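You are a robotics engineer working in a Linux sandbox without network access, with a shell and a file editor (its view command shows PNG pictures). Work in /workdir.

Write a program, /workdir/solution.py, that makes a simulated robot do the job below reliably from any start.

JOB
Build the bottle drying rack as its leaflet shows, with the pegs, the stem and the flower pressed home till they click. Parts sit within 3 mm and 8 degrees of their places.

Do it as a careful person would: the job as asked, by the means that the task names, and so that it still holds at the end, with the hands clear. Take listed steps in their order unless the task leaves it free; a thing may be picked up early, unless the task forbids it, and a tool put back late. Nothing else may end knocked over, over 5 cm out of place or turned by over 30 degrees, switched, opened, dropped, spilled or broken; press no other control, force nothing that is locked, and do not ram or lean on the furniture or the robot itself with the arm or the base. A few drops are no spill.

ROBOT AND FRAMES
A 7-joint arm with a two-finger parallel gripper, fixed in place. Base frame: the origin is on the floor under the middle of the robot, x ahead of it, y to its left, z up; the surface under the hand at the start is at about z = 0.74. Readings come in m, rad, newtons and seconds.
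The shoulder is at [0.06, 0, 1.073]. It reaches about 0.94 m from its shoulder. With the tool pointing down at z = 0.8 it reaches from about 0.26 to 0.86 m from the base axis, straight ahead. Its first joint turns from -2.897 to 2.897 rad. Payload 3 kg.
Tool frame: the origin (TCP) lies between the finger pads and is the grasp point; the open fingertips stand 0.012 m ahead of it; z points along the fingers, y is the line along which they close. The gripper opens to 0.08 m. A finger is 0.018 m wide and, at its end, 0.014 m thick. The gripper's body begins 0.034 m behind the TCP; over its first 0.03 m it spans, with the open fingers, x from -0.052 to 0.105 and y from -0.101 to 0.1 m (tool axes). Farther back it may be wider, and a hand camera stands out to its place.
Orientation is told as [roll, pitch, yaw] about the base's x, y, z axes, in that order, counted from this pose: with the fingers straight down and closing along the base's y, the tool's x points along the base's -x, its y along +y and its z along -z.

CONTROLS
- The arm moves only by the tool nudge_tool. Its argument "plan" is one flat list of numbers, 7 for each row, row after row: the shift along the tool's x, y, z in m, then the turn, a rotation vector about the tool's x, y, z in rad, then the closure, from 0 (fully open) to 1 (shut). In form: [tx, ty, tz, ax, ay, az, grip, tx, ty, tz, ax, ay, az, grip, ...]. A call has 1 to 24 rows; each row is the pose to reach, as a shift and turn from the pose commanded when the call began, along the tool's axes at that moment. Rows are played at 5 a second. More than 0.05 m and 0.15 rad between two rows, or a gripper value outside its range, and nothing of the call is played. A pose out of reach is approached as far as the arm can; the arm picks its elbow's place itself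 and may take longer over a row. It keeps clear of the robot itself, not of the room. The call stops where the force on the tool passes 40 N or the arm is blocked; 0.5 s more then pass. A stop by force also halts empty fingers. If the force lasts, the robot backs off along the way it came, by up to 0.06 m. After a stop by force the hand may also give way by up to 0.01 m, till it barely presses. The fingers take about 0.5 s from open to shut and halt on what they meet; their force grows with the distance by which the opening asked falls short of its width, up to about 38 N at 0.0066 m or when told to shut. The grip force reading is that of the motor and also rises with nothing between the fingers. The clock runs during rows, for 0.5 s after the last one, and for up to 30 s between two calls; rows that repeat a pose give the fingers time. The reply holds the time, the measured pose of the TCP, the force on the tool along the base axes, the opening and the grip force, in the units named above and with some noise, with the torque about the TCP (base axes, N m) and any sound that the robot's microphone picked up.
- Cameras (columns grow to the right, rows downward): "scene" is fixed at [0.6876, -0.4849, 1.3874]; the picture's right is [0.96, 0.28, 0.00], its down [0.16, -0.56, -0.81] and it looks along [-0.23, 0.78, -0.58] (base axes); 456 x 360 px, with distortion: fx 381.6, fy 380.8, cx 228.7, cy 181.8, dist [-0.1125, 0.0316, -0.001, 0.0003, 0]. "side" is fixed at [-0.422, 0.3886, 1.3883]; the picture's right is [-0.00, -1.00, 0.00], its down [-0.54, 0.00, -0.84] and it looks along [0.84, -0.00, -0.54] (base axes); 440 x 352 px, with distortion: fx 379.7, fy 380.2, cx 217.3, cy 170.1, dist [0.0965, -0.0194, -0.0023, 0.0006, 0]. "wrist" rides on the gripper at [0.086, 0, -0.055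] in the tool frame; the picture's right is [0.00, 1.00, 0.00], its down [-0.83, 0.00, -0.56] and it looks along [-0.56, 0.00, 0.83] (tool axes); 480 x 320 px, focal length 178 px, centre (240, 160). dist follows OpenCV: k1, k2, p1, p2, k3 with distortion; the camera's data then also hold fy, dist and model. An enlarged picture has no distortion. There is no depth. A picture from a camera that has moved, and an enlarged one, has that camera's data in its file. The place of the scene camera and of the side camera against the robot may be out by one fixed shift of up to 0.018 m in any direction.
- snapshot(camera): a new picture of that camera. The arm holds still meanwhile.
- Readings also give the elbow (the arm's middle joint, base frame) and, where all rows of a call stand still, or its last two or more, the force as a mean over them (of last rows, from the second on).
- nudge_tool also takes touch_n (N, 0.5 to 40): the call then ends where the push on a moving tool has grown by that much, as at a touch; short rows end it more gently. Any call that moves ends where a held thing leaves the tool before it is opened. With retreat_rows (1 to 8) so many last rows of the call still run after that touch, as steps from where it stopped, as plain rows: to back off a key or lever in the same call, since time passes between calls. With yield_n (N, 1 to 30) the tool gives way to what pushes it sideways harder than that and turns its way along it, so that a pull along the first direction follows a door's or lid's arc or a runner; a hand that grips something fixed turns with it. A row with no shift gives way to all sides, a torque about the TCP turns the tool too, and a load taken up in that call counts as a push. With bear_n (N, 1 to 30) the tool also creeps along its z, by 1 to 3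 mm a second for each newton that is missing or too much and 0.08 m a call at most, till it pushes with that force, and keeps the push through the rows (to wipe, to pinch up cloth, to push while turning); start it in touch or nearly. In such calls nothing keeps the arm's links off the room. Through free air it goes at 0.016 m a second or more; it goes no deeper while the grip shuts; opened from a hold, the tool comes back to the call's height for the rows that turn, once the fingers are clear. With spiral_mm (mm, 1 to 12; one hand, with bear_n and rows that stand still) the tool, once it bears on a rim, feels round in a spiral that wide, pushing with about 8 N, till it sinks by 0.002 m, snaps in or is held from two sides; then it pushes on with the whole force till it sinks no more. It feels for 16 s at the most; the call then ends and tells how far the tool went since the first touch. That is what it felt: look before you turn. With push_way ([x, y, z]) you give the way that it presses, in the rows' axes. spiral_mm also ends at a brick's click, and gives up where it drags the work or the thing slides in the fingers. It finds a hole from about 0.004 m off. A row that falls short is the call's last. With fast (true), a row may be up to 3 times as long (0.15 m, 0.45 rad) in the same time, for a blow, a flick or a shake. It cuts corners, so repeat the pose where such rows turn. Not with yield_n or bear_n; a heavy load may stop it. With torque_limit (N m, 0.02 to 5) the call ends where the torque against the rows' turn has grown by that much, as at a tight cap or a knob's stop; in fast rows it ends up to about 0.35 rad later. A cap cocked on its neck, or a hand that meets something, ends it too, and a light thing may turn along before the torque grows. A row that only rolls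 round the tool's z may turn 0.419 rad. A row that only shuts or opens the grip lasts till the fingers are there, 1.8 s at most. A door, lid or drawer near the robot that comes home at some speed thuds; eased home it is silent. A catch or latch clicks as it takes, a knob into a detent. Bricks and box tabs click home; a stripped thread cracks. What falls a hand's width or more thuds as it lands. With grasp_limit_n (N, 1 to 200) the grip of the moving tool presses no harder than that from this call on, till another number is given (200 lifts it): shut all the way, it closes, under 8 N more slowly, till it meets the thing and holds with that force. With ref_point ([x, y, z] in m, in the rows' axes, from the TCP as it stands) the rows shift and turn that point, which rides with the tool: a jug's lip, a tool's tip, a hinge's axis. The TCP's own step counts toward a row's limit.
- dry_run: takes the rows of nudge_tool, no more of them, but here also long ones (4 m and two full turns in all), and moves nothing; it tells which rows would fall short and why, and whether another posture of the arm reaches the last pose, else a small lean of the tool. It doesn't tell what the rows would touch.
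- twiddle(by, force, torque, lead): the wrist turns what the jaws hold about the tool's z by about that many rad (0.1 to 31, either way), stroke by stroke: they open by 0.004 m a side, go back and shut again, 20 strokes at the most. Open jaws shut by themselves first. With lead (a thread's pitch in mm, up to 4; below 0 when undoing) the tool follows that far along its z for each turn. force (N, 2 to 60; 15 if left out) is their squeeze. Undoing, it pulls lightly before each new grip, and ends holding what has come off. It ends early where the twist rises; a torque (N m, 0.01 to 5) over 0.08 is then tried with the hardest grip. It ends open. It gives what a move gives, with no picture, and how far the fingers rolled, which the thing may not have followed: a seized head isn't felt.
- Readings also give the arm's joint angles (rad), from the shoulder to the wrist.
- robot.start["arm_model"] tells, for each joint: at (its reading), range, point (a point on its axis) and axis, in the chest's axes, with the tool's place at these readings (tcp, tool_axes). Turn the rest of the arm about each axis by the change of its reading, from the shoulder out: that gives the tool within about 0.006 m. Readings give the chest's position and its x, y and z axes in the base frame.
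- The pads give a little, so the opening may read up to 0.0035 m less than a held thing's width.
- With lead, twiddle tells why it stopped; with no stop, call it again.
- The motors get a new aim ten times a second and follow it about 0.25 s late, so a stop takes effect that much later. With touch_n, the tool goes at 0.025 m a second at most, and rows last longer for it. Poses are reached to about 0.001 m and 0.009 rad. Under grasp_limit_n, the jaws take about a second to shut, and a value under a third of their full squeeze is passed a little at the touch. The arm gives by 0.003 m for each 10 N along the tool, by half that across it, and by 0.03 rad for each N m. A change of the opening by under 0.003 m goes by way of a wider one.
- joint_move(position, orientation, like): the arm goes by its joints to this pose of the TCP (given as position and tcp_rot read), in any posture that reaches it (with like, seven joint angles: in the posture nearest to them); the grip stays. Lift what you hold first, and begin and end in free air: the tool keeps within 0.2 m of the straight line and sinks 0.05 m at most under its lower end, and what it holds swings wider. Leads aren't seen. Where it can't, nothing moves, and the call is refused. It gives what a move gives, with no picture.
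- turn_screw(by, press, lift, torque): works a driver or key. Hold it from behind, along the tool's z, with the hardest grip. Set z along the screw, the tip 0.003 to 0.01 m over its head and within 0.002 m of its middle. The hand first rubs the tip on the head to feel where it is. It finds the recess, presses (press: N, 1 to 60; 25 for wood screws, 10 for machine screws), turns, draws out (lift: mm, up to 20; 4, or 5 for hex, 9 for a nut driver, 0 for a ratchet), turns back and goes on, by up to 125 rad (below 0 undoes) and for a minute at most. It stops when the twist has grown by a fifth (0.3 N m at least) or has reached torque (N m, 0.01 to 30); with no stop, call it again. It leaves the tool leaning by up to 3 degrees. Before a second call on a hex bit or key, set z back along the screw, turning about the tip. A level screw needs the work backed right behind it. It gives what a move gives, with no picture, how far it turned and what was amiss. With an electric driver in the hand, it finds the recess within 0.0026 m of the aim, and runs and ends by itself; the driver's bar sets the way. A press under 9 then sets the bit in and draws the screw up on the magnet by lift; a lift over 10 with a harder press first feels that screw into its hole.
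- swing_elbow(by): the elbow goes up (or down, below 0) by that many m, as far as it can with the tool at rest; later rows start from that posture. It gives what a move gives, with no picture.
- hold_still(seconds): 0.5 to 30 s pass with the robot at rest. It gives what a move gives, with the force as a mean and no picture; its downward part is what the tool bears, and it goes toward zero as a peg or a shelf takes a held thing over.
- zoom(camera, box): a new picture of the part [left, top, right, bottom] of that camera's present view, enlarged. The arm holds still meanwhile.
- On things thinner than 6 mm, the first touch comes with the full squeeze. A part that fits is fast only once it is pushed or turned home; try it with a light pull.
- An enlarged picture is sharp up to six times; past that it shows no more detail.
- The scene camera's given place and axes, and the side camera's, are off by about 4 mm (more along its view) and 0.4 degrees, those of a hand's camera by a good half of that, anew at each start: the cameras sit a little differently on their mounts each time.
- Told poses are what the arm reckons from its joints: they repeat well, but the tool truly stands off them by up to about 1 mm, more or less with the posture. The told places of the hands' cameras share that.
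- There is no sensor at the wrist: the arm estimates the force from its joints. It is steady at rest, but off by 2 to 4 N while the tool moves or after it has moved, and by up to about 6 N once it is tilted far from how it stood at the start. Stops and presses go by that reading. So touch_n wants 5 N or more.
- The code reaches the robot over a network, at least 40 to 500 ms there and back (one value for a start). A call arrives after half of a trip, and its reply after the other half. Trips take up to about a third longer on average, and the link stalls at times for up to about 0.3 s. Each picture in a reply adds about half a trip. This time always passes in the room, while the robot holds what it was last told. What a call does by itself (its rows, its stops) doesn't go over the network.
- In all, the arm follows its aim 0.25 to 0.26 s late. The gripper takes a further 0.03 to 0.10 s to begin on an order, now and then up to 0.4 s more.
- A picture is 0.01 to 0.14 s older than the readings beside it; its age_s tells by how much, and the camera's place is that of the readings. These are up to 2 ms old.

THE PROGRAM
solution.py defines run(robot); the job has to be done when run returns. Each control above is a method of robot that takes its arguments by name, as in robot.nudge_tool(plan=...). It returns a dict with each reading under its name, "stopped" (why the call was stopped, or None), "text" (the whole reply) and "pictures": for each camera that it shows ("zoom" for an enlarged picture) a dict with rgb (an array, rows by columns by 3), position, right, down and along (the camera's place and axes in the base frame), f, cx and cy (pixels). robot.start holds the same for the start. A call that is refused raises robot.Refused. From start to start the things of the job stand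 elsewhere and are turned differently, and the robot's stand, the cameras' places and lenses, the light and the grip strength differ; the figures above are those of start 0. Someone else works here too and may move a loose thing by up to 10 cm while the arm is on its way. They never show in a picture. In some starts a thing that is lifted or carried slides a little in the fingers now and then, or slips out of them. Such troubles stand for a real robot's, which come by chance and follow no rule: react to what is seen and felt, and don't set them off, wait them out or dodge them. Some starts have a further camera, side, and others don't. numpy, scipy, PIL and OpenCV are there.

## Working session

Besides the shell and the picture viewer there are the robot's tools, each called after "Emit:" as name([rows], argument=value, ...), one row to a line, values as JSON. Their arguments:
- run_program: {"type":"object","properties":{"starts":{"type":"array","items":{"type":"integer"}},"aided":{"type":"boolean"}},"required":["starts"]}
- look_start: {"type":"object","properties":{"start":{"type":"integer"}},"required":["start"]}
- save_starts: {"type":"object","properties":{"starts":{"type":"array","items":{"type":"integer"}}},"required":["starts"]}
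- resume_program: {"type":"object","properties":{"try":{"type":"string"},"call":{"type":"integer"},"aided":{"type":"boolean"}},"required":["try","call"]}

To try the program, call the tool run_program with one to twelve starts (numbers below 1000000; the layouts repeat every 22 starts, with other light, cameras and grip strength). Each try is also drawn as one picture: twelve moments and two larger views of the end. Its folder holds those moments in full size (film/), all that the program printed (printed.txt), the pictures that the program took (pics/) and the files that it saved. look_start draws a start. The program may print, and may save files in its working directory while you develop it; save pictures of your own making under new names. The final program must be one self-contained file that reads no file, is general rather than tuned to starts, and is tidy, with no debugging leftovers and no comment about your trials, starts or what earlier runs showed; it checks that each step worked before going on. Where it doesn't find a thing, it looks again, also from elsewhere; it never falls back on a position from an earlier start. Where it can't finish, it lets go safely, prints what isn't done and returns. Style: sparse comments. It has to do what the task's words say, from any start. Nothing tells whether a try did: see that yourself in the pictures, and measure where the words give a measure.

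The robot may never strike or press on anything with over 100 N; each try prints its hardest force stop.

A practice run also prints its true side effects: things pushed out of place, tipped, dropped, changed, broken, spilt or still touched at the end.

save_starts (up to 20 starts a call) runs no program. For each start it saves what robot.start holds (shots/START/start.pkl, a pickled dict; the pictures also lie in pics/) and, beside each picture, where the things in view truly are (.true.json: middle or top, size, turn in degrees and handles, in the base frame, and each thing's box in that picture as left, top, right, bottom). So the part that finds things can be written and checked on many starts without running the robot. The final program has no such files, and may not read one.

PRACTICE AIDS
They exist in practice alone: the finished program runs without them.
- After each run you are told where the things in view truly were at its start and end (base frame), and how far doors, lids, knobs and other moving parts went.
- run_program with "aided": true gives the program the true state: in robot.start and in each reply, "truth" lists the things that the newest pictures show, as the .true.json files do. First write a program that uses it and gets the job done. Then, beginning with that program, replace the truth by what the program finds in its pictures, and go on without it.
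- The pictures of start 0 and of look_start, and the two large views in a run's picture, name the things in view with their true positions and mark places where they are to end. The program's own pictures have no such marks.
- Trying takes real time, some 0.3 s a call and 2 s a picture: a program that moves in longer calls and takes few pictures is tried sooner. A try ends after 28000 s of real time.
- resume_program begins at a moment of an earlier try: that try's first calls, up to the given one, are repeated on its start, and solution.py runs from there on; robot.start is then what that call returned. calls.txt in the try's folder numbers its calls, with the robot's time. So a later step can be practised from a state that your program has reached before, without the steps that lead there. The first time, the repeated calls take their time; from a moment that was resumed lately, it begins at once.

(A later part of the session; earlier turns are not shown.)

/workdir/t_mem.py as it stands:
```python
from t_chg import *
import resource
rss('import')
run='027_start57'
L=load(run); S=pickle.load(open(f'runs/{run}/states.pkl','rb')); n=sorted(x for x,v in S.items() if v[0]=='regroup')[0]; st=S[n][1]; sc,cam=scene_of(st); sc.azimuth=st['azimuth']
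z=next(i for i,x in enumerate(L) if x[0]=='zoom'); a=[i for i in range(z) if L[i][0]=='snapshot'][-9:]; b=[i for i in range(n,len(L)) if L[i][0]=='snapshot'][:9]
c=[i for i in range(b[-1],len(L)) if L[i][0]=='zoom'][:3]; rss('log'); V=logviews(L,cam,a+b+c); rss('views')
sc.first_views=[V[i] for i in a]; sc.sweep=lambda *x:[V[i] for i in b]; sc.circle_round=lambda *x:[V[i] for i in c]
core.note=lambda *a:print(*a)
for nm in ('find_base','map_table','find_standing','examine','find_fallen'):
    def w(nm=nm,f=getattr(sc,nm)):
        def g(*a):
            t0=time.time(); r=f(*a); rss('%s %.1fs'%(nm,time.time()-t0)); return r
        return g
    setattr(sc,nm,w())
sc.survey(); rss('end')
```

View /workdir/v/a.png

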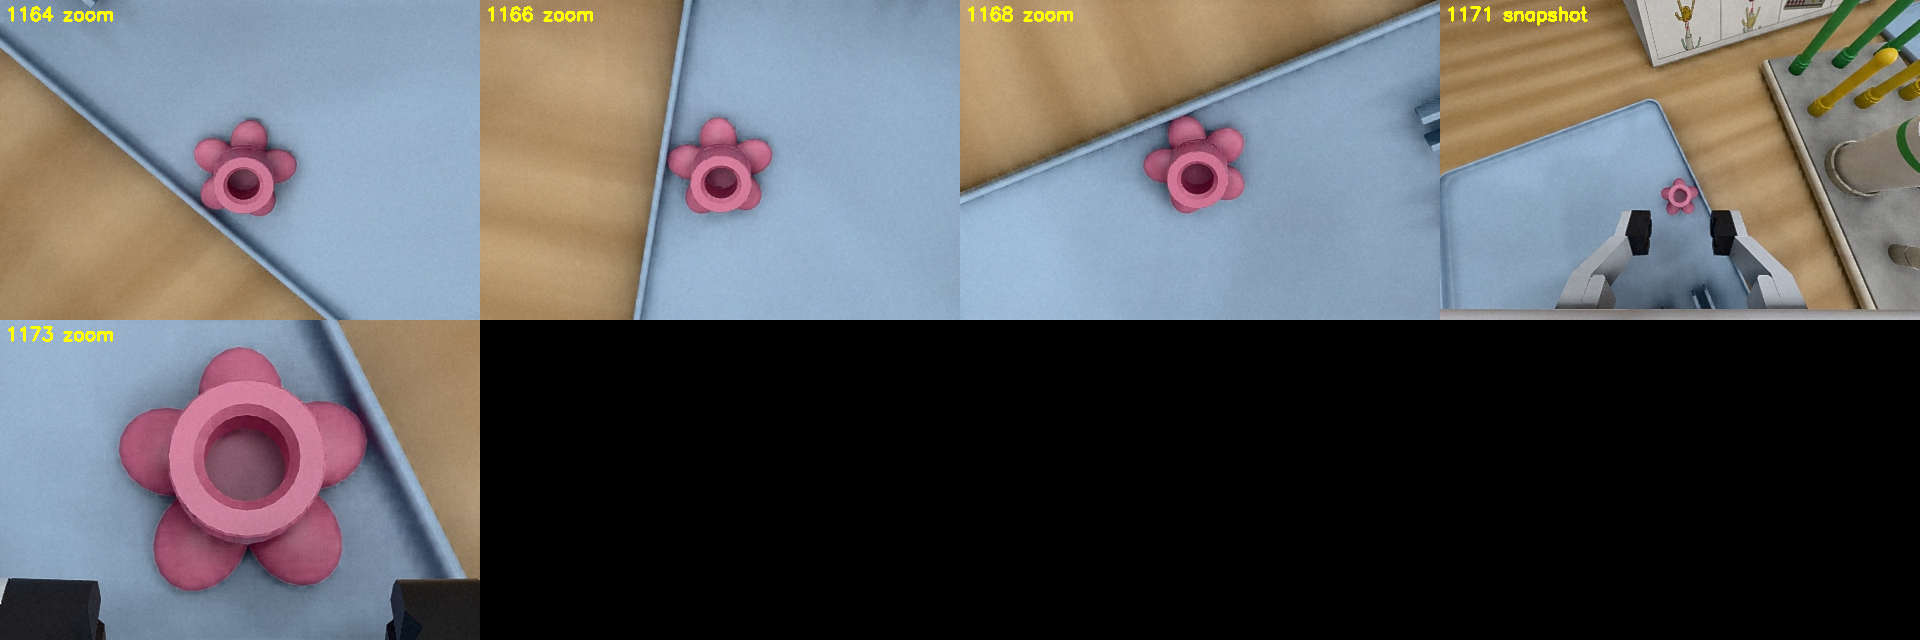

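```bash
cd /workdir; awk -F'[# ]' '$2>=1041 && $2<=1064' runs/039_start306/detail.txt | cut -c1-210; echo; awk -F'[# ]' '$2>=845 && $2<=875' runs/039_start304/detail.txt | grep -v 'fit[0-9]' | cut -c1-210; for r in 039_start302 039_start311 037_start300 037_start301; do echo == $r; grep -E 'flower at|PADS flower|entered|pressed|spiral' runs/$r/detail.txt | awk '/flower at/{n++} n>=2' | cut -c1-200 | grep -A8 'flower at' | tail -9; done
```

```text
#1041      fit841 flower q 0.09 reach 0.010 d(tool) [ 3.5 -7.2  4.7] mm rot [2.1 2.8 1.7] deg z 0.7441
#1041      fit842 flower q 0.53 reach 0.010 d(tool) [ 1.4 -1.5  1.4] mm rot [ 3.3  9.8 -1. ] deg z 0.7536
#1041      fit843 flower q 0.54 reach 0.010 d(tool) [ 1.4 -1.3  1.2] mm rot [ 4.7 11.7  0.5] deg z 0.7538
#1041      fit844 flower q 0.18 reach 0.010 d(tool) [-2.4 -0.3  3. ] mm rot [-7.8  1.  -0.2] deg z 0.7425
#1041      fit845 flower q 0.14 reach 0.010 d(tool) [-3.4  4.5  5.4] mm rot [0.9 2.  1.2] deg z 0.7633
#1041      fit846 flower q 0.14 reach 0.010 d(tool) [-0.6  3.4 -0.8] mm rot [-10.7  -6.7   2.7] deg z 0.7498
#1041      fit847 flower q 0.14 reach 0.010 d(tool) [-1.  -1.5 -2.8] mm rot [ 1.9 -6.2 -0.8] deg z 0.7558
#1041      fit848 flower q 0.27 reach 0.010 d(tool) [ 5.4 -0.1  4.1] mm rot [ -1.1  25.9 -12.9] deg z 0.7462
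#1041      fit849 flower q 0.23 reach 0.010 d(tool) [ 3.8 -0.8  1.8] mm rot [  5.8  10.2 -11.5] deg z 0.7481
#1041      fit850 flower q 0.54 reach 0.003 d(tool) [ 0.  -0.1  0.1] mm rot [0.4 0.3 0.2] deg z 0.7537
#1041      fit851 flower q 0.72 reach 0.007 d(tool) [ 0.2 -0.1 -0.1] mm rot [13.6 14.4 11.6] deg z 0.7540
#1041      fit852 flower q 0.71 reach 0.003 d(tool) [-0. -0.  0.] mm rot [0.2 0.1 0.1] deg z 0.7539
#1041      fit853 flower q 0.53 reach 0.003 d(tool) [-0. -0.  0.] mm rot [0.1 0.2 0.1] deg z 0.7535
#1041      fit854 flower q 0.71 reach 0.007 d(tool) [ 0.2  0.1 -0.4] mm rot [14.7 15.9 12.7] deg z 0.7540
#1041      fit855 flower q 0.71 reach 0.003 d(tool) [-0.1 -0.   0.1] mm rot [0.6 0.4 0.5] deg z 0.7539
#1041      fit856 flower q 0.33 reach 0.003 d(tool) [ 1.6 -0.4 -0. ] mm rot [-0.6  1.3 -2.4] deg z 0.7466
#1041      fit857 flower q 0.71 reach 0.007 d(tool) [ 9.4 -1.3 -6. ] mm rot [ 8.  26.9  6.5] deg z 0.7539
#1041      fit858 flower q 0.71 reach 0.003 d(tool) [-0. -0.  0.] mm rot [0.5 0.3 0.4] deg z 0.7539
#1041      fit859 flower q 0.18 reach 0.010 d(tool) [-5.2 -5.5 -3.2] mm rot [-1.2  3.2  0.1] deg z 0.7588
#1041      fit860 flower q 0.21 reach 0.010 d(tool) [-5.8 -6.2 -5.1] mm rot [-2.4 -0.2 -0.8] deg z 0.7614
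#1041      fit861 flower q 0.23 reach 0.010 d(tool) [-4.2 -4.5 -3.1] mm rot [-3.1  3.9  1.8] deg z 0.7607
#1041      fit862 flower q 0.22 reach 0.010 d(tool) [-2.5 -2.8 -2.2] mm rot [-2.9  4.5  1.5] deg z 0.7611
#1041      fit863 flower q 0.22 reach 0.010 d(tool) [-1.3 -1.5 -0.7] mm rot [-3.   4.   1.7] deg z 0.7607
#1041      fit864 flower q 0.22 reach 0.010 d(tool) [0.5 0.2 0. ] mm rot [-2.8  4.7  1.4] deg z 0.7613
#1041      fit865 flower q 0.22 reach 0.010 d(tool) [1.  1.1 1.7] mm rot [1.2 4.2 2.6] deg z 0.7607
#1041      fit866 flower q 0.22 reach 0.010 d(tool) [2.5 2.7 2.6] mm rot [0.8 3.8 2.1] deg z 0.7610
#1041      fit867 flower q 0.40 reach 0.010 d(tool) [-4.3 -4.8 -3.9] mm rot [0.2 0.6 0.3] deg z 0.7669
#1041      fit868 flower q 0.40 reach 0.010 d(tool) [-2.9 -3.3 -2.7] mm rot [0.1 0.5 0.2] deg z 0.7670
#1041      fit869 flower q 0.40 reach 0.010 d(tool) [-1.5 -1.7 -1.5] mm rot [0.1 0.5 0.2] deg z 0.7670
#1041      fit870 flower q 0.39 reach 0.010 d(tool) [-0.1 -0.3 -0.3] mm rot [0.1 0.5 0.2] deg z 0.7670
#1041      fit871 flower q 0.39 reach 0.010 d(tool) [1.3 1.3 0.9] mm rot [0.1 0.5 0.2] deg z 0.7670
#1041      fit872 flower q 0.39 reach 0.010 d(tool) [2.7 2.8 2.2] mm rot [0.1 0.5 0.2] deg z 0.7670
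#1041      fit873 flower q 0.39 reach 0.010 d(tool) [4.1 4.3 3.3] mm rot [0.  0.5 0.2] deg z 0.7670
#1041      fit874 flower q 0.39 reach 0.003 d(tool) [ 0.  0. -0.] mm rot [-0.  -0.1 -0.1] deg z 0.7670
#1041      fit875 flower q 0.39 reach 0.007 d(tool) [-0.  0. -0.] mm rot [-0.  -0.1 -0.1] deg z 0.7670
#1041      fit876 flower q 0.39 reach 0.003 d(tool) [ 0. -0.  0.] mm rot [-0.  0.  0.] deg z 0.7670
#1041      fit877 flower q 0.39 reach 0.014 d(tool) [ 0.  0. -0.] mm rot [-0.1 -0.2 -0.1] deg z 0.7670
#1041      fit878 flower q 0.39 reach 0.003 d(tool) [-0.  0.  0.] mm rot [-0.  0. -0.] deg z 0.7670
#1041      fit879 flower q 0.40 reach 0.024 d(tool) [ 0.  0. -0.] mm rot [-0.1 -0.1 -0.1] deg z 0.7670
#1041      fit880 flower q 0.39 reach 0.003 d(tool) [-0.  0.  0.] mm rot [ 0.   0.1 -0. ] deg z 0.7669
#1041      fit881 flower q 0.40 reach 0.003 d(tool) [ 0. -0. -0.] mm rot [ 0. -0.  0.] deg z 0.7670
#1041      fit882 flower q 0.40 reach 0.007 d(tool) [ 0. -0. -0.] mm rot [0.1 0.  0.1] deg z 0.7670
#1041      fit883 flower q 0.39 reach 0.003 d(tool) [-0. -0.  0.] mm rot [-0. -0. -0.] deg z 0.7670
#1041      fit884 flower q 0.39 reach 0.014 d(tool) [ 0. -0. -0.] mm rot [0. 0. 0.] deg z 0.7670
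#1041      fit885 flower q 0.39 reach 0.003 d(tool) [-0.  0.  0.] mm rot [ 0. -0.  0.] deg z 0.7670
#1041      fit886 flower q 0.39 reach 0.024 d(tool) [ 0. -0.  0.] mm rot [-0.1 -0.1 -0. ] deg z 0.7669
#1041      fit887 flower q 0.39 reach 0.003 d(tool) [-0.  0. -0.] mm rot [0.1 0.1 0. ] deg z 0.7670
#1041      fit888 flower q 0.39 reach 0.003 d(tool) [-0. -0.  0.] mm rot [0. 0. 0.] deg z 0.7670
#1041      fit889 flower q 0.39 reach 0.007 d(tool) [-0.  -0.   0.1] mm rot [0.1 0.  0.1] deg z 0.7669
#1041      fit890 flower q 0.39 reach 0.003 d(tool) [-0.  0. -0.] mm rot [-0.1 -0.1 -0.1] deg z 0.7669
#1041      fit891 flower q 0.39 reach 0.014 d(tool) [ 0. -0.  0.] mm rot [0. 0. 0.] deg z 0.7670
#1041      fit892 flower q 0.39 reach 0.003 d(tool) [-0. -0.  0.] mm rot [-0. -0. -0.] deg z 0.7670
#1041      fit893 flower q 0.39 reach 0.024 d(tool) [-0. -0.  0.] mm rot [ 0.  -0.1 -0. ] deg z 0.7670
#1041      fit894 flower q 0.40 reach 0.003 d(tool) [ 0.  0. -0.] mm rot [-0.  0. -0.] deg z 0.7670
#1041    examined flower [0.5482 0.1827 0.76  ] 0.71 (array([0.5421, 0.1797, 0.7539]), 68)
#1041 STATE pick flower
#1041 flower at [0.5421 0.1797 0.7539] lean 68 wrist -0.76 tilt 0.49 stretch 0.533 room [1.     0.0168] grasp [ 0.0005 -0.0014  0.017 ] 0.24 later 0.12 1.5s
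#1043      fit895 flower q 0.73 reach 0.003 d(tool) [-1.   0.4  0.6] mm rot [-0.3  0.2 -0.1] deg z 0.7529
#1045      fit896 flower q 0.77 reach 0.003 d(tool) [-0.2 -0.1 -0.2] mm rot [ 0.6 -0.7  0.5] deg z 0.7531
#1045      fit897 flower q 0.75 reach 0.003 d(tool) [0. 0. 0.] mm rot [-0.1  0.  -0.1] deg z 0.7530
#1048      t=2480.9 nudge_tool stopped in row 3: touch; the commanded pose now lies on the row's line, as far along as th | heard None [0.5547, 0.1884, 0.769] [0.1, 0.1, 0.0] 0.0497
#1050 STATE install flower
#1052      fit898 base q 0.00 reach 0.004 d(tool) [0. 0. 0.] mm rot [0. 0. 0.] deg z 0.7395
#1052      fit899 flower q 0.60 reach 0.003 d(tool) [0.5 0.9 0. ] mm rot [-0.2  0.4  0.2] deg z 0.9886
#1052    PADS flower 0.6 [-4.9661  0.879   7.7371] [-0.6  0.9  1.8 -0.3  0.2  0.3]
#1052      fit900 stem q 0.61 reach 0.002 d(tool) [-0.3 -0.1  0.1] mm rot [-0. -0.  0.] deg z 0.7604
#1054      fit901 stem q 0.61 reach 0.002 d(tool) [ 0.2 -0.   0. ] mm rot [ 0.  0. -0.] deg z 0.7603
#1054      fit902 flower q 0.63 reach 0.003 d(tool) [ 0.2 -0.4 -0.7] mm rot [ 0.2  0.8 -0.2] deg z 0.9707
#1054    PADS flower 0.63 [-4.9765  0.5674  7.1794] [-0.7  0.6  1.2 -0.   1.   0. ]
#1055    miss [ 0.4 -0.2  0.6  0.2  0.1 -0.1] [ 0.4 -0.2  0.6  0.2  0.1 -0.1]
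#1056      t=2496.8 nudge_tool stopped in row 10: touch; the commanded pose now lies on the row's line, as far along as t | heard None [0.5515, -0.0659, 0.9572] [0.2, 0.2, 2.4] 0.0391
#1056    entered 0.0003 of 0.011 False [0.2, 0.2, 2.4]
#1057    pressed -0.0002 False [-0.7, 0.4, 15.8]
#1058    pressed -0.0124 False [-1.5, 3.0, 11.6]
#1059    pressed -0.0128 False [-4.1, 2.6, 38.3]
#1062      fit903 stem q 0.58 reach 0.002 d(tool) [0.  0.  0.1] mm rot [ 0.  0. -0.] deg z 0.7602
#1062      fit904 flower q 0.08 reach 0.003 d(tool) [-0.2  0.1 -0.2] mm rot [-0.  -0.1  0. ] deg z 0.9715
#1062      fit905 flower q 0.23 reach 0.007 d(tool) [1.6 1.  4.2] mm rot [-0.9 -2.9  1.5] deg z 0.9671
#1062      fit906 flower q 0.27 reach 0.003 d(tool) [-0.   0.2  0. ] mm rot [-0. -0.  0.] deg z 0.9671
#1062      fit907 flower q 0.27 reach 0.014 d(tool) [0.8 0.3 4.9] mm rot [ 0.8 -3.8  1. ] deg z 0.9673
#1062      fit908 flower q 0.26 reach 0.003 d(tool) [-0.1 -0.2  0.1] mm rot [-0.1 -0.1  0. ] deg z 0.9673
#1062      fit909 flower q 0.09 reach 0.024 d(tool) [-2.   0.7 -5.6] mm rot [0.4 2.  1.3] deg z 0.9767
#1062      fit910 flower q 0.12 reach 0.003 d(tool) [0.1 0.2 0.2] mm rot [ 0.  -0.1 -0. ] deg z 0.9765
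#1062 flower: the flower is not in the hand as it should be
#1062 STATE regroup flower
#1063      t=2508.6 nudge_tool  | heard thud [0.5502, -0.0664, 0.9898] [-0.2, 0.6, -1.0] 0.0323

#851      t=1896.2 nudge_tool stopped in row 4: touch; the commanded pose now lies on the row's line, as far along as th | heard None [0.6336, 0.1915, 0.7688] [0.8, -2.2, 2.6] 0.05
#853 STATE install flower
#855    PADS flower 0.74 [-5.8118  1.0427  7.1974] [ -0.2   0.8   2.5  -3.5 -13.    1.5]
#857    PADS flower 0.77 [-5.3727  1.1447  7.4013] [  0.2   0.9   2.7  -3.5 -12.7   1.5]
#858    miss [ 0.4  0.1  0.6  0.1  0.1 -0.1] [ 0.4  0.1  0.6  0.1  0.1 -0.1]
#859      t=1913.7 nudge_tool stopped in row 11: touch; the commanded pose now lies on the row's line, as far along as t | heard None [0.6177, -0.0427, 0.9585] [-0.1, -0.8, 2.3] 0.0383
#859    entered -0.0009 of 0.011 False [-0.1, -0.8, 2.3]
#860      t=1915.6 nudge_tool stopped in row 4: touch; the commanded pose now lies on the row's line, as far along as th | heard None [0.6175, -0.0431, 0.9581] [-0.6, -0.8, 1.9] 0.0383
#860    pressed -0.0012 False [-0.6, -0.8, 1.9]
#861    pressed -0.0041 False [2.4, -5.0, 22.5]
#862      t=1919.5 nudge_tool stopped in row 5: the force on the tool passed its limit at 45 N (the readings are from af | heard None [0.6178, -0.0449, 0.955] [-0.7, -2.8, 4.6] 0.037
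#862    pressed -0.0042 False [-0.7, -2.8, 4.6]
#865    PADS flower 0.66 [-7.3656  2.1961  3.6298] [ -1.    1.4   0.1 -13.5 -23.    3.3]
#866    miss [-1.2 -0.8  2.   0.2 -0.8  0.3] [-1.2 -0.8  2.   0.2 -0.8  0.3]
#867      t=1927.2 nudge_tool stopped in row 7: touch; the commanded pose now lies on the row's line, as far along as th | heard None [0.6178, -0.0416, 0.9616] [-2.7, 3.0, 3.7] 0.0265
#867    entered 0.0048 of 0.011 False [-2.7, 3.0, 3.7]
#868      t=1929.0 nudge_tool stopped in row 5: touch; the commanded pose now lies on the row's line, as far along as th | heard None [0.6179, -0.0411, 0.9612] [-4.6, -0.3, 4.6] 0.0265
#868    pressed 0.0044 False [-4.6, -0.3, 4.6]
#869      t=1931.2 nudge_tool stopped in row 7: touch; the commanded pose now lies on the row's line, as far along as th | heard None [0.6183, -0.0409, 0.9611] [-7.3, 0.5, 6.3] 0.0262
#869    pressed 0.0044 False [-7.3, 0.5, 6.3]
#870      t=1933.6 nudge_tool stopped in row 8: touch; the commanded pose now lies on the row's line, as far along as th | heard None [0.6183, -0.0407, 0.9607] [-7.8, -0.1, 8.6] 0.0259
#870    pressed 0.0041 False [-7.8, -0.1, 8.6]
#873 flower: the flower is not in the hand as it should be
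#873 STATE regroup flower
#875      t=1939.7 nudge_tool  | heard thud [0.6104, -0.036, 1.0072] [-1.4, -1.8, -0.7] 0.0143
== 039_start302
#736    entered -0.0014 of 0.0132 False [-0.5, -1.6, 1.7]
#757    entered -0.0017 of 0.0132 False [-0.2, -1.5, 2.4]
#777    entered -0.001 of 0.0132 False [-0.4, -1.2, 5.6]
#797    entered -0.0016 of 0.0132 False [-1.2, -0.4, 3.7]
#817    entered -0.0019 of 0.0132 False [-0.4, -2.4, 1.0]
#851 flower at [0.2468 0.6527 0.7552] lean 69 wrist -0.22 tilt 0.31 stretch 0.607 room [0.0975 0.024 ] grasp [-0.0012 -0.0009  0.017 ] 0.22 later 0.42 1.1s
#867    PADS flower 0.68 [1.2807 0.3258 6.6843] [ 0.1  0.3  1.5 -0.2  0.3 -0.5]
#869    PADS flower 0.61 [1.1493 0.4119 7.061 ] [-0.   0.4  1.9 -0.3  0.6 -1.2]
#871    entered -0.0007 of 0.011 True [1.3, 0.0, 3.5]
== 039_start311
#564 flower at [0.3464 0.5377 0.7678] lean 65 wrist 0.76 tilt 0.70 stretch 0.560 room [0.0067 0.0029] grasp [0.0001 0.0001 0.0121] 1.05 later 3.32 22.7s
#635    entered -0.0005 of 0.0132 False [-0.9, -1.8, 3.1]
#660    entered 0.0902 of 0.105 False [0.3, -2.7, -0.4]
#679    entered 0.0643 of 0.079 False [0.0, -1.8, -1.2]
#697    entered 0.0238 of 0.039 False [0.6, -3.3, -0.9]
#729 flower at [0.2325 0.5746 0.7554] lean 68 wrist 0.34 tilt 0.50 stretch 0.515 room [0.0903 0.0174] grasp [-0.0012 -0.0009  0.017 ] 0.25 later 0.12 1.4s
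#742    PADS flower 0.56 [-5.4402 -1.4536  6.516 ] [-0.9 -1.4  0.5  0.2 -0.1 -0.3]
#744    PADS flower 0.68 [-5.4279 -1.6227  5.516 ] [-0.9 -1.6 -0.5  0.1 -0.4 -0.1]
#746    entered 0.001 of 0.011 True [0.4, -1.5, 0.1]
== 037_start300
#402 flower at [0.7732 0.3347 0.7504] lean 67 wrist 2.45 tilt 0.20 stretch 0.683 room [0.0012 0.0038] grasp [ 0.0009 -0.0007  0.0127] 1.06 later 2.36 4.6s
#442 flower at [0.7651 0.3417 0.7502] lean 67 wrist -2.38 tilt 0.49 stretch 0.652 room [0.0083 0.0147] grasp [0.0005 0.0014 0.017 ] 0.31 later 0.15 2.0s
#455    PADS flower 0.62 [-5.0418 -1.1596  9.0426] [ 0.7 -1.2  1.4  0.1  0.1 -0.1]
#457    PADS flower 0.61 [-4.961  -1.2794  8.6439] [ 0.7 -1.3  0.9 -0.1  0.7  0.1]
#459    entered 0.0008 of 0.011 True [0.2, 1.2, -1.6]
== 037_start301
#455 flower at [0.358  0.4426 0.7492] lean 67 wrist -2.54 tilt 0.40 stretch 0.491 room [0.0051 0.0077] grasp [-0.0002  0.      0.0116] 0.81 later 3.57 10.3s
#503 flower at [0.2423 0.5337 0.7536] lean 68 wrist 0.46 tilt 0.48 stretch 0.473 room [0.1482 0.0173] grasp [-0.0012 -0.0009  0.017 ] 0.22 later 0.11 1.8s
#514    PADS flower 0.6 [-3.4697  0.4447  9.902 ] [ 0.7  0.4  4.5  0.2 -0.6 -0.2]
#516    PADS flower 0.61 [-3.0655  0.3593  9.5938] [ 1.1  0.4  4.3  0.5 -1.1 -0.5]
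#518    entered 0.0011 of 0.011 True [-1.9, -1.8, -0.7]
```

```bash
cd /workdir; grep -n -i 'passed\|40 N\|blocked' runs/039_start30[49]/detail.txt | cut -c1-250; echo; awk -F'[# ]' '$2>=430 && $2<=700' runs/039_start309/detail.txt | grep -v -E 'fit[0-9]|STATE|kept' | cut -c1-200 | head -70
```

```text
runs/039_start304/detail.txt:621:#862      t=1919.5 nudge_tool stopped in row 5: the force on the tool passed its limit at 45 N (the readings are from af | heard None [0.6178, -0.0449, 0.955] [-0.7, -2.8, 4.6] 0.037
runs/039_start309/detail.txt:42:#46      fit040 narrow ring q 0.35 reach 0.007 d(tool) [-0. -0.  0.] mm rot [-0.2  0.1  0.1] deg z 0.7698
runs/039_start309/detail.txt:373:#335      fit240 narrow ring q 0.32 reach 0.010 d(tool) [  3.2  -0.5 -15.1] mm rot [-1.  -0.1 -0.2] deg z 0.8080
runs/039_start309/detail.txt:1573:#1256      t=3185.6 nudge_tool stopped in row 1: the force on the tool passed its limit at 40 N (the readings are from af | heard None [0.5754, -0.3029, 0.7562] [-0.6, 0.9, 2.6] 0.0179

#432    examined flower [0.5041 0.0006 0.768 ] 0.66 (array([ 0.5057, -0.0006,  0.7707]), 68)
#432 hoop at [0.4996 0.0123 0.7599] lean 0 wrist -0.88 tilt 0.00 stretch 0.354 room [0.0029 0.022 ] grasp [0.    0.    0.073] 0.70 later 0.01 4.8s
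#442    PADS hoop 0.71 [ 0.3143 -2.0109 -0.1878] [ 0.3 -2.  -0.2 -1.  -0.9 -0.1]
#444      t=965.7 nudge_tool stopped in row 12: touch; the commanded pose now lies on the row's line, as far along as t | heard None [0.4154, 0.2502, 0.8309] [1.0, -0.2, 2.0] 0.007
#447      t=970.1 nudge_tool  | heard thud [0.4157, 0.2491, 0.8808] [0.6, -1.3, 0.8] 0.0179
#447 flower: a hoop had to be laid down elsewhere
#476    examined hoop [0.4687 0.0793 0.7839] 0.82 (array([0.4139, 0.0854, 0.7435]), 90)
#476 hoop at [0.5014 0.0424 0.7599] lean 0 wrist -0.94 tilt 0.00 stretch 0.357 room [0.0029 0.0178] grasp [0.    0.    0.073] 0.70 later 0.01 1.2s
#486    PADS hoop 0.7 [-0.5236 -1.8436 -0.3093] [-0.5 -1.8 -0.3 -1.2 -0.2 -0. ]
#488      t=1091.6 nudge_tool stopped in row 13: touch; the commanded pose now lies on the row's line, as far along as t | heard None [0.4163, 0.295, 0.8295] [1.3, -1.6, 0.2] 0.007
#491 flower: a hoop had to be laid down elsewhere
#513 hoop at [0.5034 0.0724 0.7598] lean 0 wrist -1.01 tilt 0.00 stretch 0.363 room [0.0029 0.0132] grasp [0.    0.    0.073] 0.70 later 0.04 1.2s
#520      t=1175.0 nudge_tool stopped in row 6: touch; the commanded pose now lies on the row's line, as far along as th | heard None [0.5058, 0.0842, 0.8499] [-0.9, 0.2, 1.8] 0.0148
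#520 flower: the hand met something at the hoop
#541 hoop at [0.5034 0.0724 0.7596] lean 0 wrist 2.13 tilt 0.58 stretch 0.288 room [0.0018 0.006 ] grasp [0.    0.    0.073] 0.96 later 0.11 1.5s
#556    PADS hoop 0.81 [ 1.185  -1.3273 -0.3926] [ 1.2 -1.3 -0.4  0.  -0.4  0. ]
#558      t=1279.8 nudge_tool stopped in row 14: touch; the commanded pose now lies on the row's line, as far along as t | heard None [0.4219, 0.3393, 0.8292] [1.6, 0.3, 0.2] 0.0074
#561 flower: a hoop had to be laid down elsewhere
#585 flower at [ 0.5061 -0.0005  0.7693] lean 67 wrist 2.01 tilt 0.74 stretch 0.296 room [0.0032 0.0013] grasp [-0.0012 -0.0009  0.017 ] 0.33 later 0.20 8.8s
#594      t=1370.7 nudge_tool stopped in row 4: touch; the commanded pose now lies on the row's line, as far along as th | heard None [0.4873, 0.0, 0.7843] [1.2, 0.6, 1.7] 0.0503
#600      t=1388.9 nudge_tool stopped in row 19: touch; the commanded pose now lies on the row's line, as far along as t | heard None [0.5637, 0.3098, 0.7664] [0.1, -1.2, 1.5] 0.0394
#630    examined flower [0.5595 0.3034 0.7561] 0.76 (array([0.5593, 0.3039, 0.7439]), 1)
#630 hoop at [0.4133 0.3374 0.7448] lean 5 wrist -1.59 tilt 0.09 stretch 0.420 room [0.0202 0.0365] grasp [0.    0.    0.073] 0.00 later 0.11 0.3s
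#644    PADS hoop 0.66 [-0.4229 -1.5502  0.6459] [-0.4 -1.6  0.6 -0.9  0.  -0. ]
#646    PADS hoop 0.66 [-0.3626 -1.7022  0.5258] [-0.4 -1.7  0.5 -1.1  0.3 -0. ]
#647    miss [-0.1 -0.3  0.6  0.2  0.1 -0.1] [-0.1 -0.3  0.6  0.2  0.1 -0.1]
#648    entered -0.0016 of 0.0132 False [-0.6, -1.6, 2.6]
#652    inspected hoop 0.78 [-0.  -0.2 -0.4  0.2  0.6  0.8]
#654    inspected hoop 0.83 [-0.4 -0.1 -0.9  0.8  0.4  0.9]
#654 hoop at [0.4167 0.2925 0.7438] lean 1 wrist -1.51 tilt 0.30 stretch 0.420 room [0.1152 0.0857] grasp [0.    0.    0.073] 0.08 later 0.60 0.6s
#666    PADS hoop 0.76 [-0.7818  0.9502 -0.2357] [-0.8  1.  -0.2 -1.9 -0.7 -0.5]
#668    PADS hoop 0.7 [-0.6936  1.122  -0.1817] [-0.7  1.1 -0.2 -1.8  0.1 -0.5]
#669    miss [ 0.2  0.1 -0.2 -0.1 -0.2 -0.1] [ 0.2  0.1 -0.2 -0.1 -0.2 -0.1]
#670    entered -0.0018 of 0.0132 False [1.4, -1.0, -1.0]
#674    inspected hoop 0.79 [-0.  -0.  -1.2  1.3  0.   1.2]
#676    inspected hoop 0.79 [-0.   0.1 -0.6  0.9  0.2  1.1]
#676 hoop at [0.4137 0.085  0.7431] lean 89 wrist -1.13 tilt 0.30 stretch 0.283 room [0.0322 0.0193] grasp [0.    0.    0.072] 0.41 later 0.06 2.6s
#683      t=1573.8 nudge_tool stopped in row 9: touch; the commanded pose now lies on the row's line, as far along as th | heard None [0.4107, 0.1576, 0.755] [0.2, 1.0, -0.2] 0.0183
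#693 hoop: a hoop had to be laid down elsewhere
```

```bash
cd /workdir; ls -la runs/039_start3{02,12}/log.pkl; cat replay.py | head -40; cat t_mem.py | head -30; grep -n "class Volume" -A40 src/b_vision.py | head -60; grep -n "def scan" -A32 src/b_vision.py
```

```text
-rw-r--r-- 1 agent agent 128583817 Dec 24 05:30 runs/039_start302/log.pkl
-rw-r--r-- 1 agent agent 225486372 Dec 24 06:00 runs/039_start312/log.pkl
from dv import *
class Fake:
    class Refused(Exception): pass
    def __init__(s,L,stop): s.L,s.i,s.start,s.stop=L,0,L[0][2],stop
    def __getattr__(s,name):
        def call(**k):
            s.i+=1
            if s.i>=s.stop: raise KeyboardInterrupt
            assert s.L[s.i][0]==name,(s.i,name)
            return s.L[s.i][2]
        return call
def replay(run,stop):
    b=Builder(Fake(load(run),stop))
    try: b.build()
    except KeyboardInterrupt: pass
    return b
from t_chg import *
import resource
rss('import')
run='027_start57'
L=load(run); S=pickle.load(open(f'runs/{run}/states.pkl','rb')); n=sorted(x for x,v in S.items() if v[0]=='regroup')[0]; st=S[n][1]; sc,cam=scene_of(st); sc.azimuth=st['azimuth']
z=next(i for i,x in enumerate(L) if x[0]=='zoom'); a=[i for i in range(z) if L[i][0]=='snapshot'][-9:]; b=[i for i in range(n,len(L)) if L[i][0]=='snapshot'][:9]
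c=[i for i in range(b[-1],len(L)) if L[i][0]=='zoom'][:3]; rss('log'); V=logviews(L,cam,a+b+c); rss('views')
sc.first_views=[V[i] for i in a]; sc.sweep=lambda *x:[V[i] for i in b]; sc.circle_round=lambda *x:[V[i] for i in c]
core.note=lambda *a:print(*a)
for nm in ('find_base','map_table','find_standing','examine','find_fallen'):
    def w(nm=nm,f=getattr(sc,nm)):
        def g(*a):
            t0=time.time(); r=f(*a); rss('%s %.1fs'%(nm,time.time()-t0)); return r
        return g
    setattr(sc,nm,w())
sc.survey(); rss('end')
123:class Volume:
124-    """For the space over a rectangle of the table: how far the views agree on each colour."""
125-    STEP, RISE, MARGIN = 0.003, 0.004, 0.26
126-
127-    def __init__(self, views, centre, size, allowed=True):
128-        self.views, self.centre, self.size, self.allowed, self.levels = views, centre, size, allowed, {}
129-        self.cells = tuple(int(side / self.STEP) for side in size)
130-        self.frame = centre @ shift([-size[0] / 2, -size[1] / 2, -centre[2, 3]])
131-
132-    def plane(self, height):
133-        return self.frame @ pose(np.diag([self.STEP, self.STEP, 1]), UP * height)
134-
135-    def places(self, mask):
136-        j, i = np.nonzero(mask)
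137-        return apply(self.plane(0), np.c_[i, j, 0 * i])
138-
139-    def table(self):
140-        """The cells where the table was seen bare, with the gaps that small things leave filled in."""
141-        bare = sum(view.warp(cv2.erode(view.bare * view.clear, disc(1)), self.plane(TABLE), self.cells)
142-                   for view in self.views)
143-        bare = cv2.morphologyEx(np.uint8(bare > 0.8), cv2.MORPH_OPEN, disc(1))
144-        patches = ndimage.label(cv2.morphologyEx(bare, cv2.MORPH_CLOSE, disc(3)))[0]
145-        largest = patches == 1 + np.bincount(patches.ravel(), minlength=2)[1:].argmax()
146-        return cv2.morphologyEx(np.uint8(largest), cv2.MORPH_CLOSE, disc(14))
147-
148-    def agreed(self, masks, height, share):
149-        """The cells at this height that lie within the masks in that share of the views."""
150-        plane = self.plane(height)
151-        votes = sum(view.warp((mask - np.float32(share)) * view.clear, plane, self.cells)
152-                    for view, mask in zip(self.views, masks))
153-        return np.uint8(votes > 0.1)
154-
155-    def clearance(self, points):
156-        """How far the points are from anything that stands on the table."""
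157-        free = cv2.morphologyEx(self.agreed([view.bare for view in self.views], TABLE, 0.7), cv2.MORPH_CLOSE, disc(1))
158-        return cKDTree(self.places(1 - free)[:, :2]).query(points[:, :2])[0]
159-
160-    def rims(self):
161-        """Points on the raised edges of the trays."""
162-        trays = self.agreed([view.tray for view in self.views], TABLE + 0.008, 0.4) * self.allowed
163-        trays, edges = cv2.morphologyEx(trays, cv2.MORPH_OPEN, disc(2)), np.zeros_like(trays)
196:    def scan(self, shape, attitudes, count):
197-        """The best places for the shape in any of the attitudes, as (score, pose)."""
198-        best, which = np.zeros(self.cells[::-1]), np.zeros(self.cells[::-1], int)
199-        for index, T in enumerate(attitudes):
200-            score = (self.cover(shape.inside, T) - self.cover(shape.around, T)) * self.allowed
201-            which[score > best] = index
202-            best = np.maximum(best, score)
203-        return [(best[j, i], self.frame @ shift([i * self.STEP, j * self.STEP, 0]) @ attitudes[which[j, i]])
204-                for j, i in peaks(best, 9, count)]
205-
206-
207-def hidden(points, eye, blockers):
208-    """Which of the points lie behind the blockers' points, seen from the eye."""
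209-    if not len(blockers):
210-        return np.zeros(len(points), bool)
211-    gap, nearest = cKDTree(unit(blockers - eye)).query(unit(points - eye), 6)
212-    ranges = np.r_[norm(blockers - eye, axis=1), np.inf][nearest]
213-    return ((gap * ranges < 0.004) & (ranges < norm(points - eye, axis=1)[:, None] - 0.003)).any(1)
214-
215-
216-def presence(thing, view, blockers):
217-    """How much of the thing's colour the view shows at its place; 1 if it cannot tell."""
218-    points, colours = apply(thing.pose, thing.shape.inside[:, :3]), thing.shape.inside[:, 3].astype(int)
219-    pixels = view.project(points)[0]
220-    seen = (view.sample(view.clear, pixels) > 0.99) & ~hidden(points, view.frame[:3, 3], blockers)
221-    match = view.sample(view.colours, pixels)[np.arange(len(points)), colours]
222-    return match[seen].mean() if seen.mean() > 0.5 else 1.
223-
224-
225-class Trace:
226-    """A shape's outline in one view, with the picture's edges that lie within reach across it."""
227-
228-    def __init__(self, shape, T, view, mount, reach, blockers):
```

```bash
cd /workdir; awk -F'[# ]' '$2>=746' runs/039_start311/detail.txt | grep -E 'inspected hoop|hoop:|STATE|touch|fit[0-9]+ base' | cut -c1-130 | sed 's/ \+/ /g' | head -75
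```

```text
#746 t=1485.8 nudge_tool stopped in row 11: touch; the commanded pose now lies on the row's line, as far along as t | heard s
#750 STATE review 
#757 fit474 base q 0.69 reach 0.003 d(tool) [-0.3 0.4 -0.5] mm rot [-0. -0. -0.1] deg z 0.7404
#757 inspected hoop 0.75 [-0.3 0.4 0.7 0.5 -1.2 1. ]
#757 inspected hoop 0.71 [-0.5 0.3 0.8 0.5 -1.9 0.7]
#757 inspected hoop 0.72 [ 1.9 -0.2 0.8 0.2 -8.5 0.1]
#757 inspected hoop 0.69 [-1.5 1.7 1. 2.6 8.5 0.1]
#757 inspected hoop 0.72 [ 0.5 -0.4 0.7 0. 1.2 1.1]
#765 STATE regroup hoop
#775 inspected hoop 0.7 [-1. 0.6 -1.3 0.8 -6.5 0.1]
#782 inspected hoop 0.78 [-0.2 0.6 -1.7 -3. 1.4 0.1]
#787 inspected hoop 0.8 [-1.1 0.5 -0.9 -3.3 2.1 0.5]
#792 inspected hoop 0.78 [-0.9 0.4 -0.7 -3.1 1.8 0.7]
#797 inspected hoop 0.76 [-0.1 0.6 -1.6 -3. 0.4 0.2]
#802 inspected hoop 0.75 [-0.1 0.6 -1.6 -3.3 0.3 0.3]
#805 inspected hoop 0.77 [-0.9 0.5 -0.6 -3. 0.8 0.7]
#805 STATE regroup hoop
#814 inspected hoop 0.74 [ 0.6 5.8 -0.8 0.2 -8. -0.7]
#823 inspected hoop 0.71 [-0.3 0.6 -1.9 -3.6 1.3 -0.1]
#828 inspected hoop 0.69 [-0.1 0.7 -0.8 -3.2 1.2 -0.3]
#833 inspected hoop 0.73 [-0.2 0.6 -1.8 -3.4 0.5 0.6]
#838 inspected hoop 0.77 [-0.7 0.6 -1.2 -3.6 1.6 0.2]
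#843 inspected hoop 0.74 [-0.4 0.6 -1.8 -3.7 -0.1 0.6]
#846 inspected hoop 0.73 [ 0.1 0.6 -0.8 -3.2 -0.4 0.3]
#853 inspected hoop 0.72 [-0.1 0.5 -1.8 -3.2 1. 0. ]
#858 inspected hoop 0.7 [-0.4 0.6 -1.7 -3.2 1. 0.2]
#863 inspected hoop 0.75 [-0.8 0.6 -0.6 -3.7 1.9 0.2]
#868 inspected hoop 0.69 [-0. 0.5 -1.8 -3.2 0.2 0.2]
#873 inspected hoop 0.71 [-0.1 0.6 -2. -3.7 0.1 0.3]
#876 inspected hoop 0.75 [-0.5 0.7 -0.5 -3.4 0.5 0.6]
#883 inspected hoop 0.75 [-1.3 2.5 -3.7 -2.4 6.3 -0.9]
#888 inspected hoop 0.78 [-1. 0.5 -1.4 -3.4 2.1 0.3]
#893 inspected hoop 0.72 [-0.4 0.6 -1.4 -3.5 0.9 0.2]
#898 inspected hoop 0.73 [-0.1 0.7 -1.6 -3.7 0.1 0.6]
#903 inspected hoop 0.71 [-0.4 0.7 -1.4 -3.4 -0.1 0.6]
#906 inspected hoop 0.7 [-0. 0.7 -0.7 -3.6 -0.1 0.4]
#913 inspected hoop 0.76 [-1. 0.6 -1.2 -3.9 2.3 0.4]
#918 inspected hoop 0.71 [-0.3 0.6 -1.5 -3.3 0.9 0.4]
#923 inspected hoop 0.73 [-0.2 0.6 -1.9 -3.4 0.7 0.2]
#928 inspected hoop 0.73 [-0.2 0.7 -2. -3.6 -0.3 0.5]
#933 inspected hoop 0.72 [-0.3 0.6 -1.9 -3.5 0.8 0.2]
#936 inspected hoop 0.77 [-0.7 0.7 -0.5 -3.4 1.1 0.5]
#943 inspected hoop 0.74 [-0.3 0.6 -2.1 -3.6 1.4 0. ]
#948 inspected hoop 0.77 [-0.6 0.6 -1.3 -3.7 2.6 -0.1]
#953 inspected hoop 0.73 [-0.4 0.6 -1.7 -3.8 0.9 0.4]
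#958 inspected hoop 0.71 [-0.1 0.5 -1.8 -3.4 0.4 0.3]
#963 inspected hoop 0.74 [-0.1 0.7 -1.8 -3.6 -0.3 0.5]
#965 hoop: the hoop does not stay straight
#965 STATE regroup hoop
#974 inspected hoop 0.65 [-0.1 1.7 -1.4 -4.9 -0.6 0.4]
#981 inspected hoop 0.71 [-0.4 0.6 -1.2 -3.4 1.6 0. ]
#986 inspected hoop 0.72 [-0.2 0.6 -1.9 -3.5 1.2 0.1]
#991 inspected hoop 0.72 [-0.4 0.5 -1.9 -3.4 1. 0.1]
#996 inspected hoop 0.71 [-0.4 0.6 -1.5 -3.6 0.6 0.2]
#1001 inspected hoop 0.73 [-0.1 0.7 -1.6 -3.3 -0.1 0.6]
#1004 inspected hoop 0.7 [ 0.1 0.7 -0.9 -3.4 -0.1 0.4]
#1011 inspected hoop 0.72 [-0.2 0.6 -2.1 -3.4 1.2 0.1]
#1016 inspected hoop 0.68 [ 0.1 0.7 -0.6 -3.3 1.2 -0.5]
#1021 inspected hoop 0.71 [-0.1 0.5 -2. -3.2 0.3 0.2]
#1026 inspected hoop 0.69 [-0.2 0.6 -2. -3.2 0.4 0.3]
#1031 inspected hoop 0.72 [-0.1 0.7 -2.1 -3.5 -0.4 0.5]
#1034 inspected hoop 0.71 [ 0.1 0.6 -0.9 -3.2 -0.6 0.3]
#1041 inspected hoop 0.78 [-0.8 0.5 -1.1 -3.4 2.2 0.5]
#1046 inspected hoop 0.72 [-0.2 0.6 -1.7 -3.4 0.6 0.6]
#1051 inspected hoop 0.72 [-0.1 0.6 -1.7 -3.3 0.6 0.5]
#1056 inspected hoop 0.76 [-0.6 0.7 -0.2 -3.6 2.2 -0. ]
#1061 inspected hoop 0.7 [-0.2 0.6 -1.8 -3.6 0.1 0.5]
#1064 inspected hoop 0.76 [-0.6 0.7 -0.7 -3.5 0.6 0.6]
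#1071 inspected hoop 0.74 [-0.2 0.6 -2. -3.3 1.5 -0. ]
#1076 inspected hoop 0.76 [-0.7 0.6 -1.1 -3.7 2. 0.2]
#1081 inspected hoop 0.72 [-0.2 0.5 -1.9 -3.5 1.1 0.1]
#1086 inspected hoop 0.71 [-0.2 0.6 -1.9 -3.7 0.7 0.4]
#1091 inspected hoop 0.74 [-0.2 0.7 -1.8 -3.5 -0.1 0.6]
#1094 inspected hoop 0.72 [ 0.1 0.6 -0.9 -3.2 -0.3 0.3]
#1101 inspected hoop 0.76 [-1. 0.5 -0.8 -3.5 2.4 0.7]
```

```bash
cd /workdir; timeout 200 python3 t_mem.py 2>&1 | grep -v -E 'examined|kept' | tail -16; grep -n "^def locate" -A22 src/b_vision.py; grep -n "^class View" -A75 src/b_vision.py
```

```text
log 154 MB peak 154 now
views 364 MB peak 365 now
find_base 5.2s 390 MB peak 390 now
map_table 0.1s 409 MB peak 409 now
find_standing 2.4s 415 MB peak 415 now
find_standing 0.2s 417 MB peak 417 now
find_standing 1.3s 425 MB peak 425 now
find_standing 1.5s 435 MB peak 435 now
find_standing 0.9s 442 MB peak 442 now
find_standing 1.4s 442 MB peak 442 now
find_standing 0.3s 442 MB peak 442 now
find_standing 1.3s 442 MB peak 442 now
find_standing 2.4s 442 MB peak 442 now
examine 15.5s 577 MB peak 545 now
find_fallen 18.6s 577 MB peak 500 now
end 577 MB peak 500 now
315:def locate(shape, T, views, spread, blockers=(), pivot=None, free=1):
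316-    """Like fit, but while the match is poor it searches further and further off along the free axes."""
317-    spread = np.array(spread)
318-    best = fit(shape, T, views, spread, 0.003, blockers, pivot)
319-    for wider, reach in ((2, 0.007), (5, 0.014), (5, 0.024)):
320-        if best[1] < 0.6:
321-            rough = fit(shape, T, views, spread * (1 + wider * np.array(free)), reach, blockers, pivot)[0]
322-            found = fit(shape, rough, views, spread, 0.003, blockers, pivot)
323-            best = found if found[1] > best[1] + 0.09 else best
324-    return best
325-
326-
327-def calibrate(camera, base, views):
328-    """Finds the base and the camera's true place on its mount together."""
329-    start, base = camera.mount, shift([*base[:2, 3], TABLE]) @ spin(heading(base[:3, 0]))
330-
331-    def place(x):
332-        return (base @ twist(x[:6] * [0.005, 0.005, 0, 0.002, 0.002, 0.03]),
333-                start @ twist(x[6:] * [0.003, 0.003, 0.003, 0.004, 0.004, 0.004]))
334-
335-    base, camera.mount = place(align(BASE, views, place, 12, [0.008, 0.005, 0.0025, 0.0012, 0.0008])[0])
336-    plate = apply(base, grid((0.015, -0.07, PLATE), (0.035, 0.0, PLATE), 0.01))
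337-    greys = np.concatenate([view.sample(view.rgb, view.project(plate)[0]) for view in views])
31:class View:
32-    def __init__(self, camera, picture, tool, opening):
33-        self.camera, self.tool = camera, tool
34-        axes = np.array([picture['right'], picture['down'], picture['along']]).T
35-        self.told = pose(rot(rotvec(axes)), picture['position'])
36-        self.f, self.centre = picture['f'], np.array([picture['cx'], picture['cy']]) - 0.5
37-        self.rgb = np.asarray(picture['rgb'], np.float32)[..., :3]
38-        lab = cv2.GaussianBlur(cv2.cvtColor(self.rgb / 255, cv2.COLOR_RGB2Lab), (0, 0), 1.)
39-        self.slopes = np.gradient(lab, axis=1), np.gradient(lab, axis=0)
40-        self.paint()
41-        self.clear = np.ones(self.rgb.shape[:2], np.float32)
42-        for block in hand_boxes(opening)[:7]:
43-            pixels = self.project(apply(tool, corners(block + [[-0.002], [0.002]])))[0]
44-            cv2.fillConvexPoly(self.clear, cv2.convexHull(np.round(pixels).astype(np.int32)), 0)
45-
46-    def paint(self):
47-        """How well each pixel matches the parts' colours, a thin bright rim, and the wood or a tray."""
48-        log = np.log(cv2.GaussianBlur(self.rgb, (0, 0), 0.7) / self.camera.grey.astype(np.float32) + 8)
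49-        a, b = log[..., 0] - log[..., 1], log[..., 1] - log[..., 2]
50-        pink = ramp(a - b, 0.12, 0.35) * ramp(a, 0.05, 0.2)
51-        green = ramp(b - a, 0.2, 0.5) * ramp(-a, 0.03, 0.2)
52-        yellow = ramp(b - 2.2 * a, 0.05, 0.35) * ramp(b, 0.3, 0.6) * ramp(a, -0.2, -0.08)
53-        pale = ramp(a + b, -0.24, -0.12) * ramp(a + b, 0.42, 0.24) * ramp(abs(a - b), 0.25, 0.12)
54-        ridge = cv2.morphologyEx(log[..., 1], cv2.MORPH_TOPHAT, disc(3))
55-        self.colours = np.dstack([pink, green, yellow, pale, cv2.dilate(pale * ramp(ridge, 0.06, 0.2), disc(1))])
56-        wood = (a + b > 0.3) & (a > 0.03) & (b > a - 0.06) & (yellow < 0.5)
57-        self.tray = (a + b < -0.17) & (abs(a - b) < 0.16)
58-        self.bare = wood | self.tray
59-
60-    @property
61-    def frame(self):
62-        return self.told @ self.camera.mount
63-
64-    def project(self, points, mount=None):
65-        """Pixels of the points, and how many pixels a metre spans there."""
66-        q = apply(inv(self.frame if mount is None else self.told @ mount), points)
67-        scale = self.f / np.maximum(q[..., 2], 0.005)
68-        return q[..., :2] * scale[..., None] + self.centre, scale
69-
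70-    def without(self, points):
71-        """The view with the surfaces that the points stand for left out."""
72-        view = copy.copy(self)
73-        view.clear = self.clear.copy()
74-        for pixel, scale in zip(*self.project(points)):
75-            if scale < self.f / 0.03:
76-                cv2.circle(view.clear, np.round(pixel).astype(int).tolist(), int(0.004 * scale + 1), 0, -1)
77-        return view
78-
79-    def against(self, plate):
80-        """The view in which, on the grey plate that the points cover, only what is brighter counts as pale."""
81-        view, (pixels, scale) = copy.copy(self), self.project(plate)
82-        pixels = pixels[scale < self.f / 0.05]
83-        seen = self.sample(self.clear, pixels) > 0.99
84-        if seen.sum() > 10:
85-            green = self.rgb[..., 1]
86-            grey = ramp(green / np.median(self.sample(green, pixels[seen])), 1.22, 1.08)
87-            view.colours = self.colours.copy()
88-            view.colours[..., PALE] *= 1 - grey * cv2.fillConvexPoly(0 * grey, cv2.convexHull(np.int32(pixels)), 1)
89-        return view
90-
91-    def since(self, earlier):
92-        """The view with colours only where it differs from an earlier one from about the same place."""
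93-        view, table = copy.copy(self), shift(UP * TABLE)
94-        H = self.homography(table) @ inv(earlier.homography(table))
95-        size = self.clear.shape[::-1]
96-        before, clear = (cv2.warpPerspective(image, H, size) for image in (earlier.rgb, earlier.clear))
97-        now, then = (np.log(cv2.GaussianBlur(image, (0, 0), 0.8) + 5) for image in (self.rgb, before))
98-        now -= np.median(now - then, axis=(0, 1))
99-        change = np.maximum(now - cv2.dilate(then, disc(1)), cv2.erode(then, disc(1)) - now).max(-1)
100-        view.colours = self.colours * ramp(change, 0.03, 0.09)[..., None]
101-        view.clear = self.clear * cv2.erode(clear, disc(2))
102-        return view
103-
104-    def sample(self, image, pixels, how=cv2.INTER_LINEAR):
105-        flat = np.clip(pixels, -50, 3000).reshape(-1, 2).astype(np.float32)
106-        rows = np.resize(flat, (len(flat) // 256 + 1, 256, 2))
```

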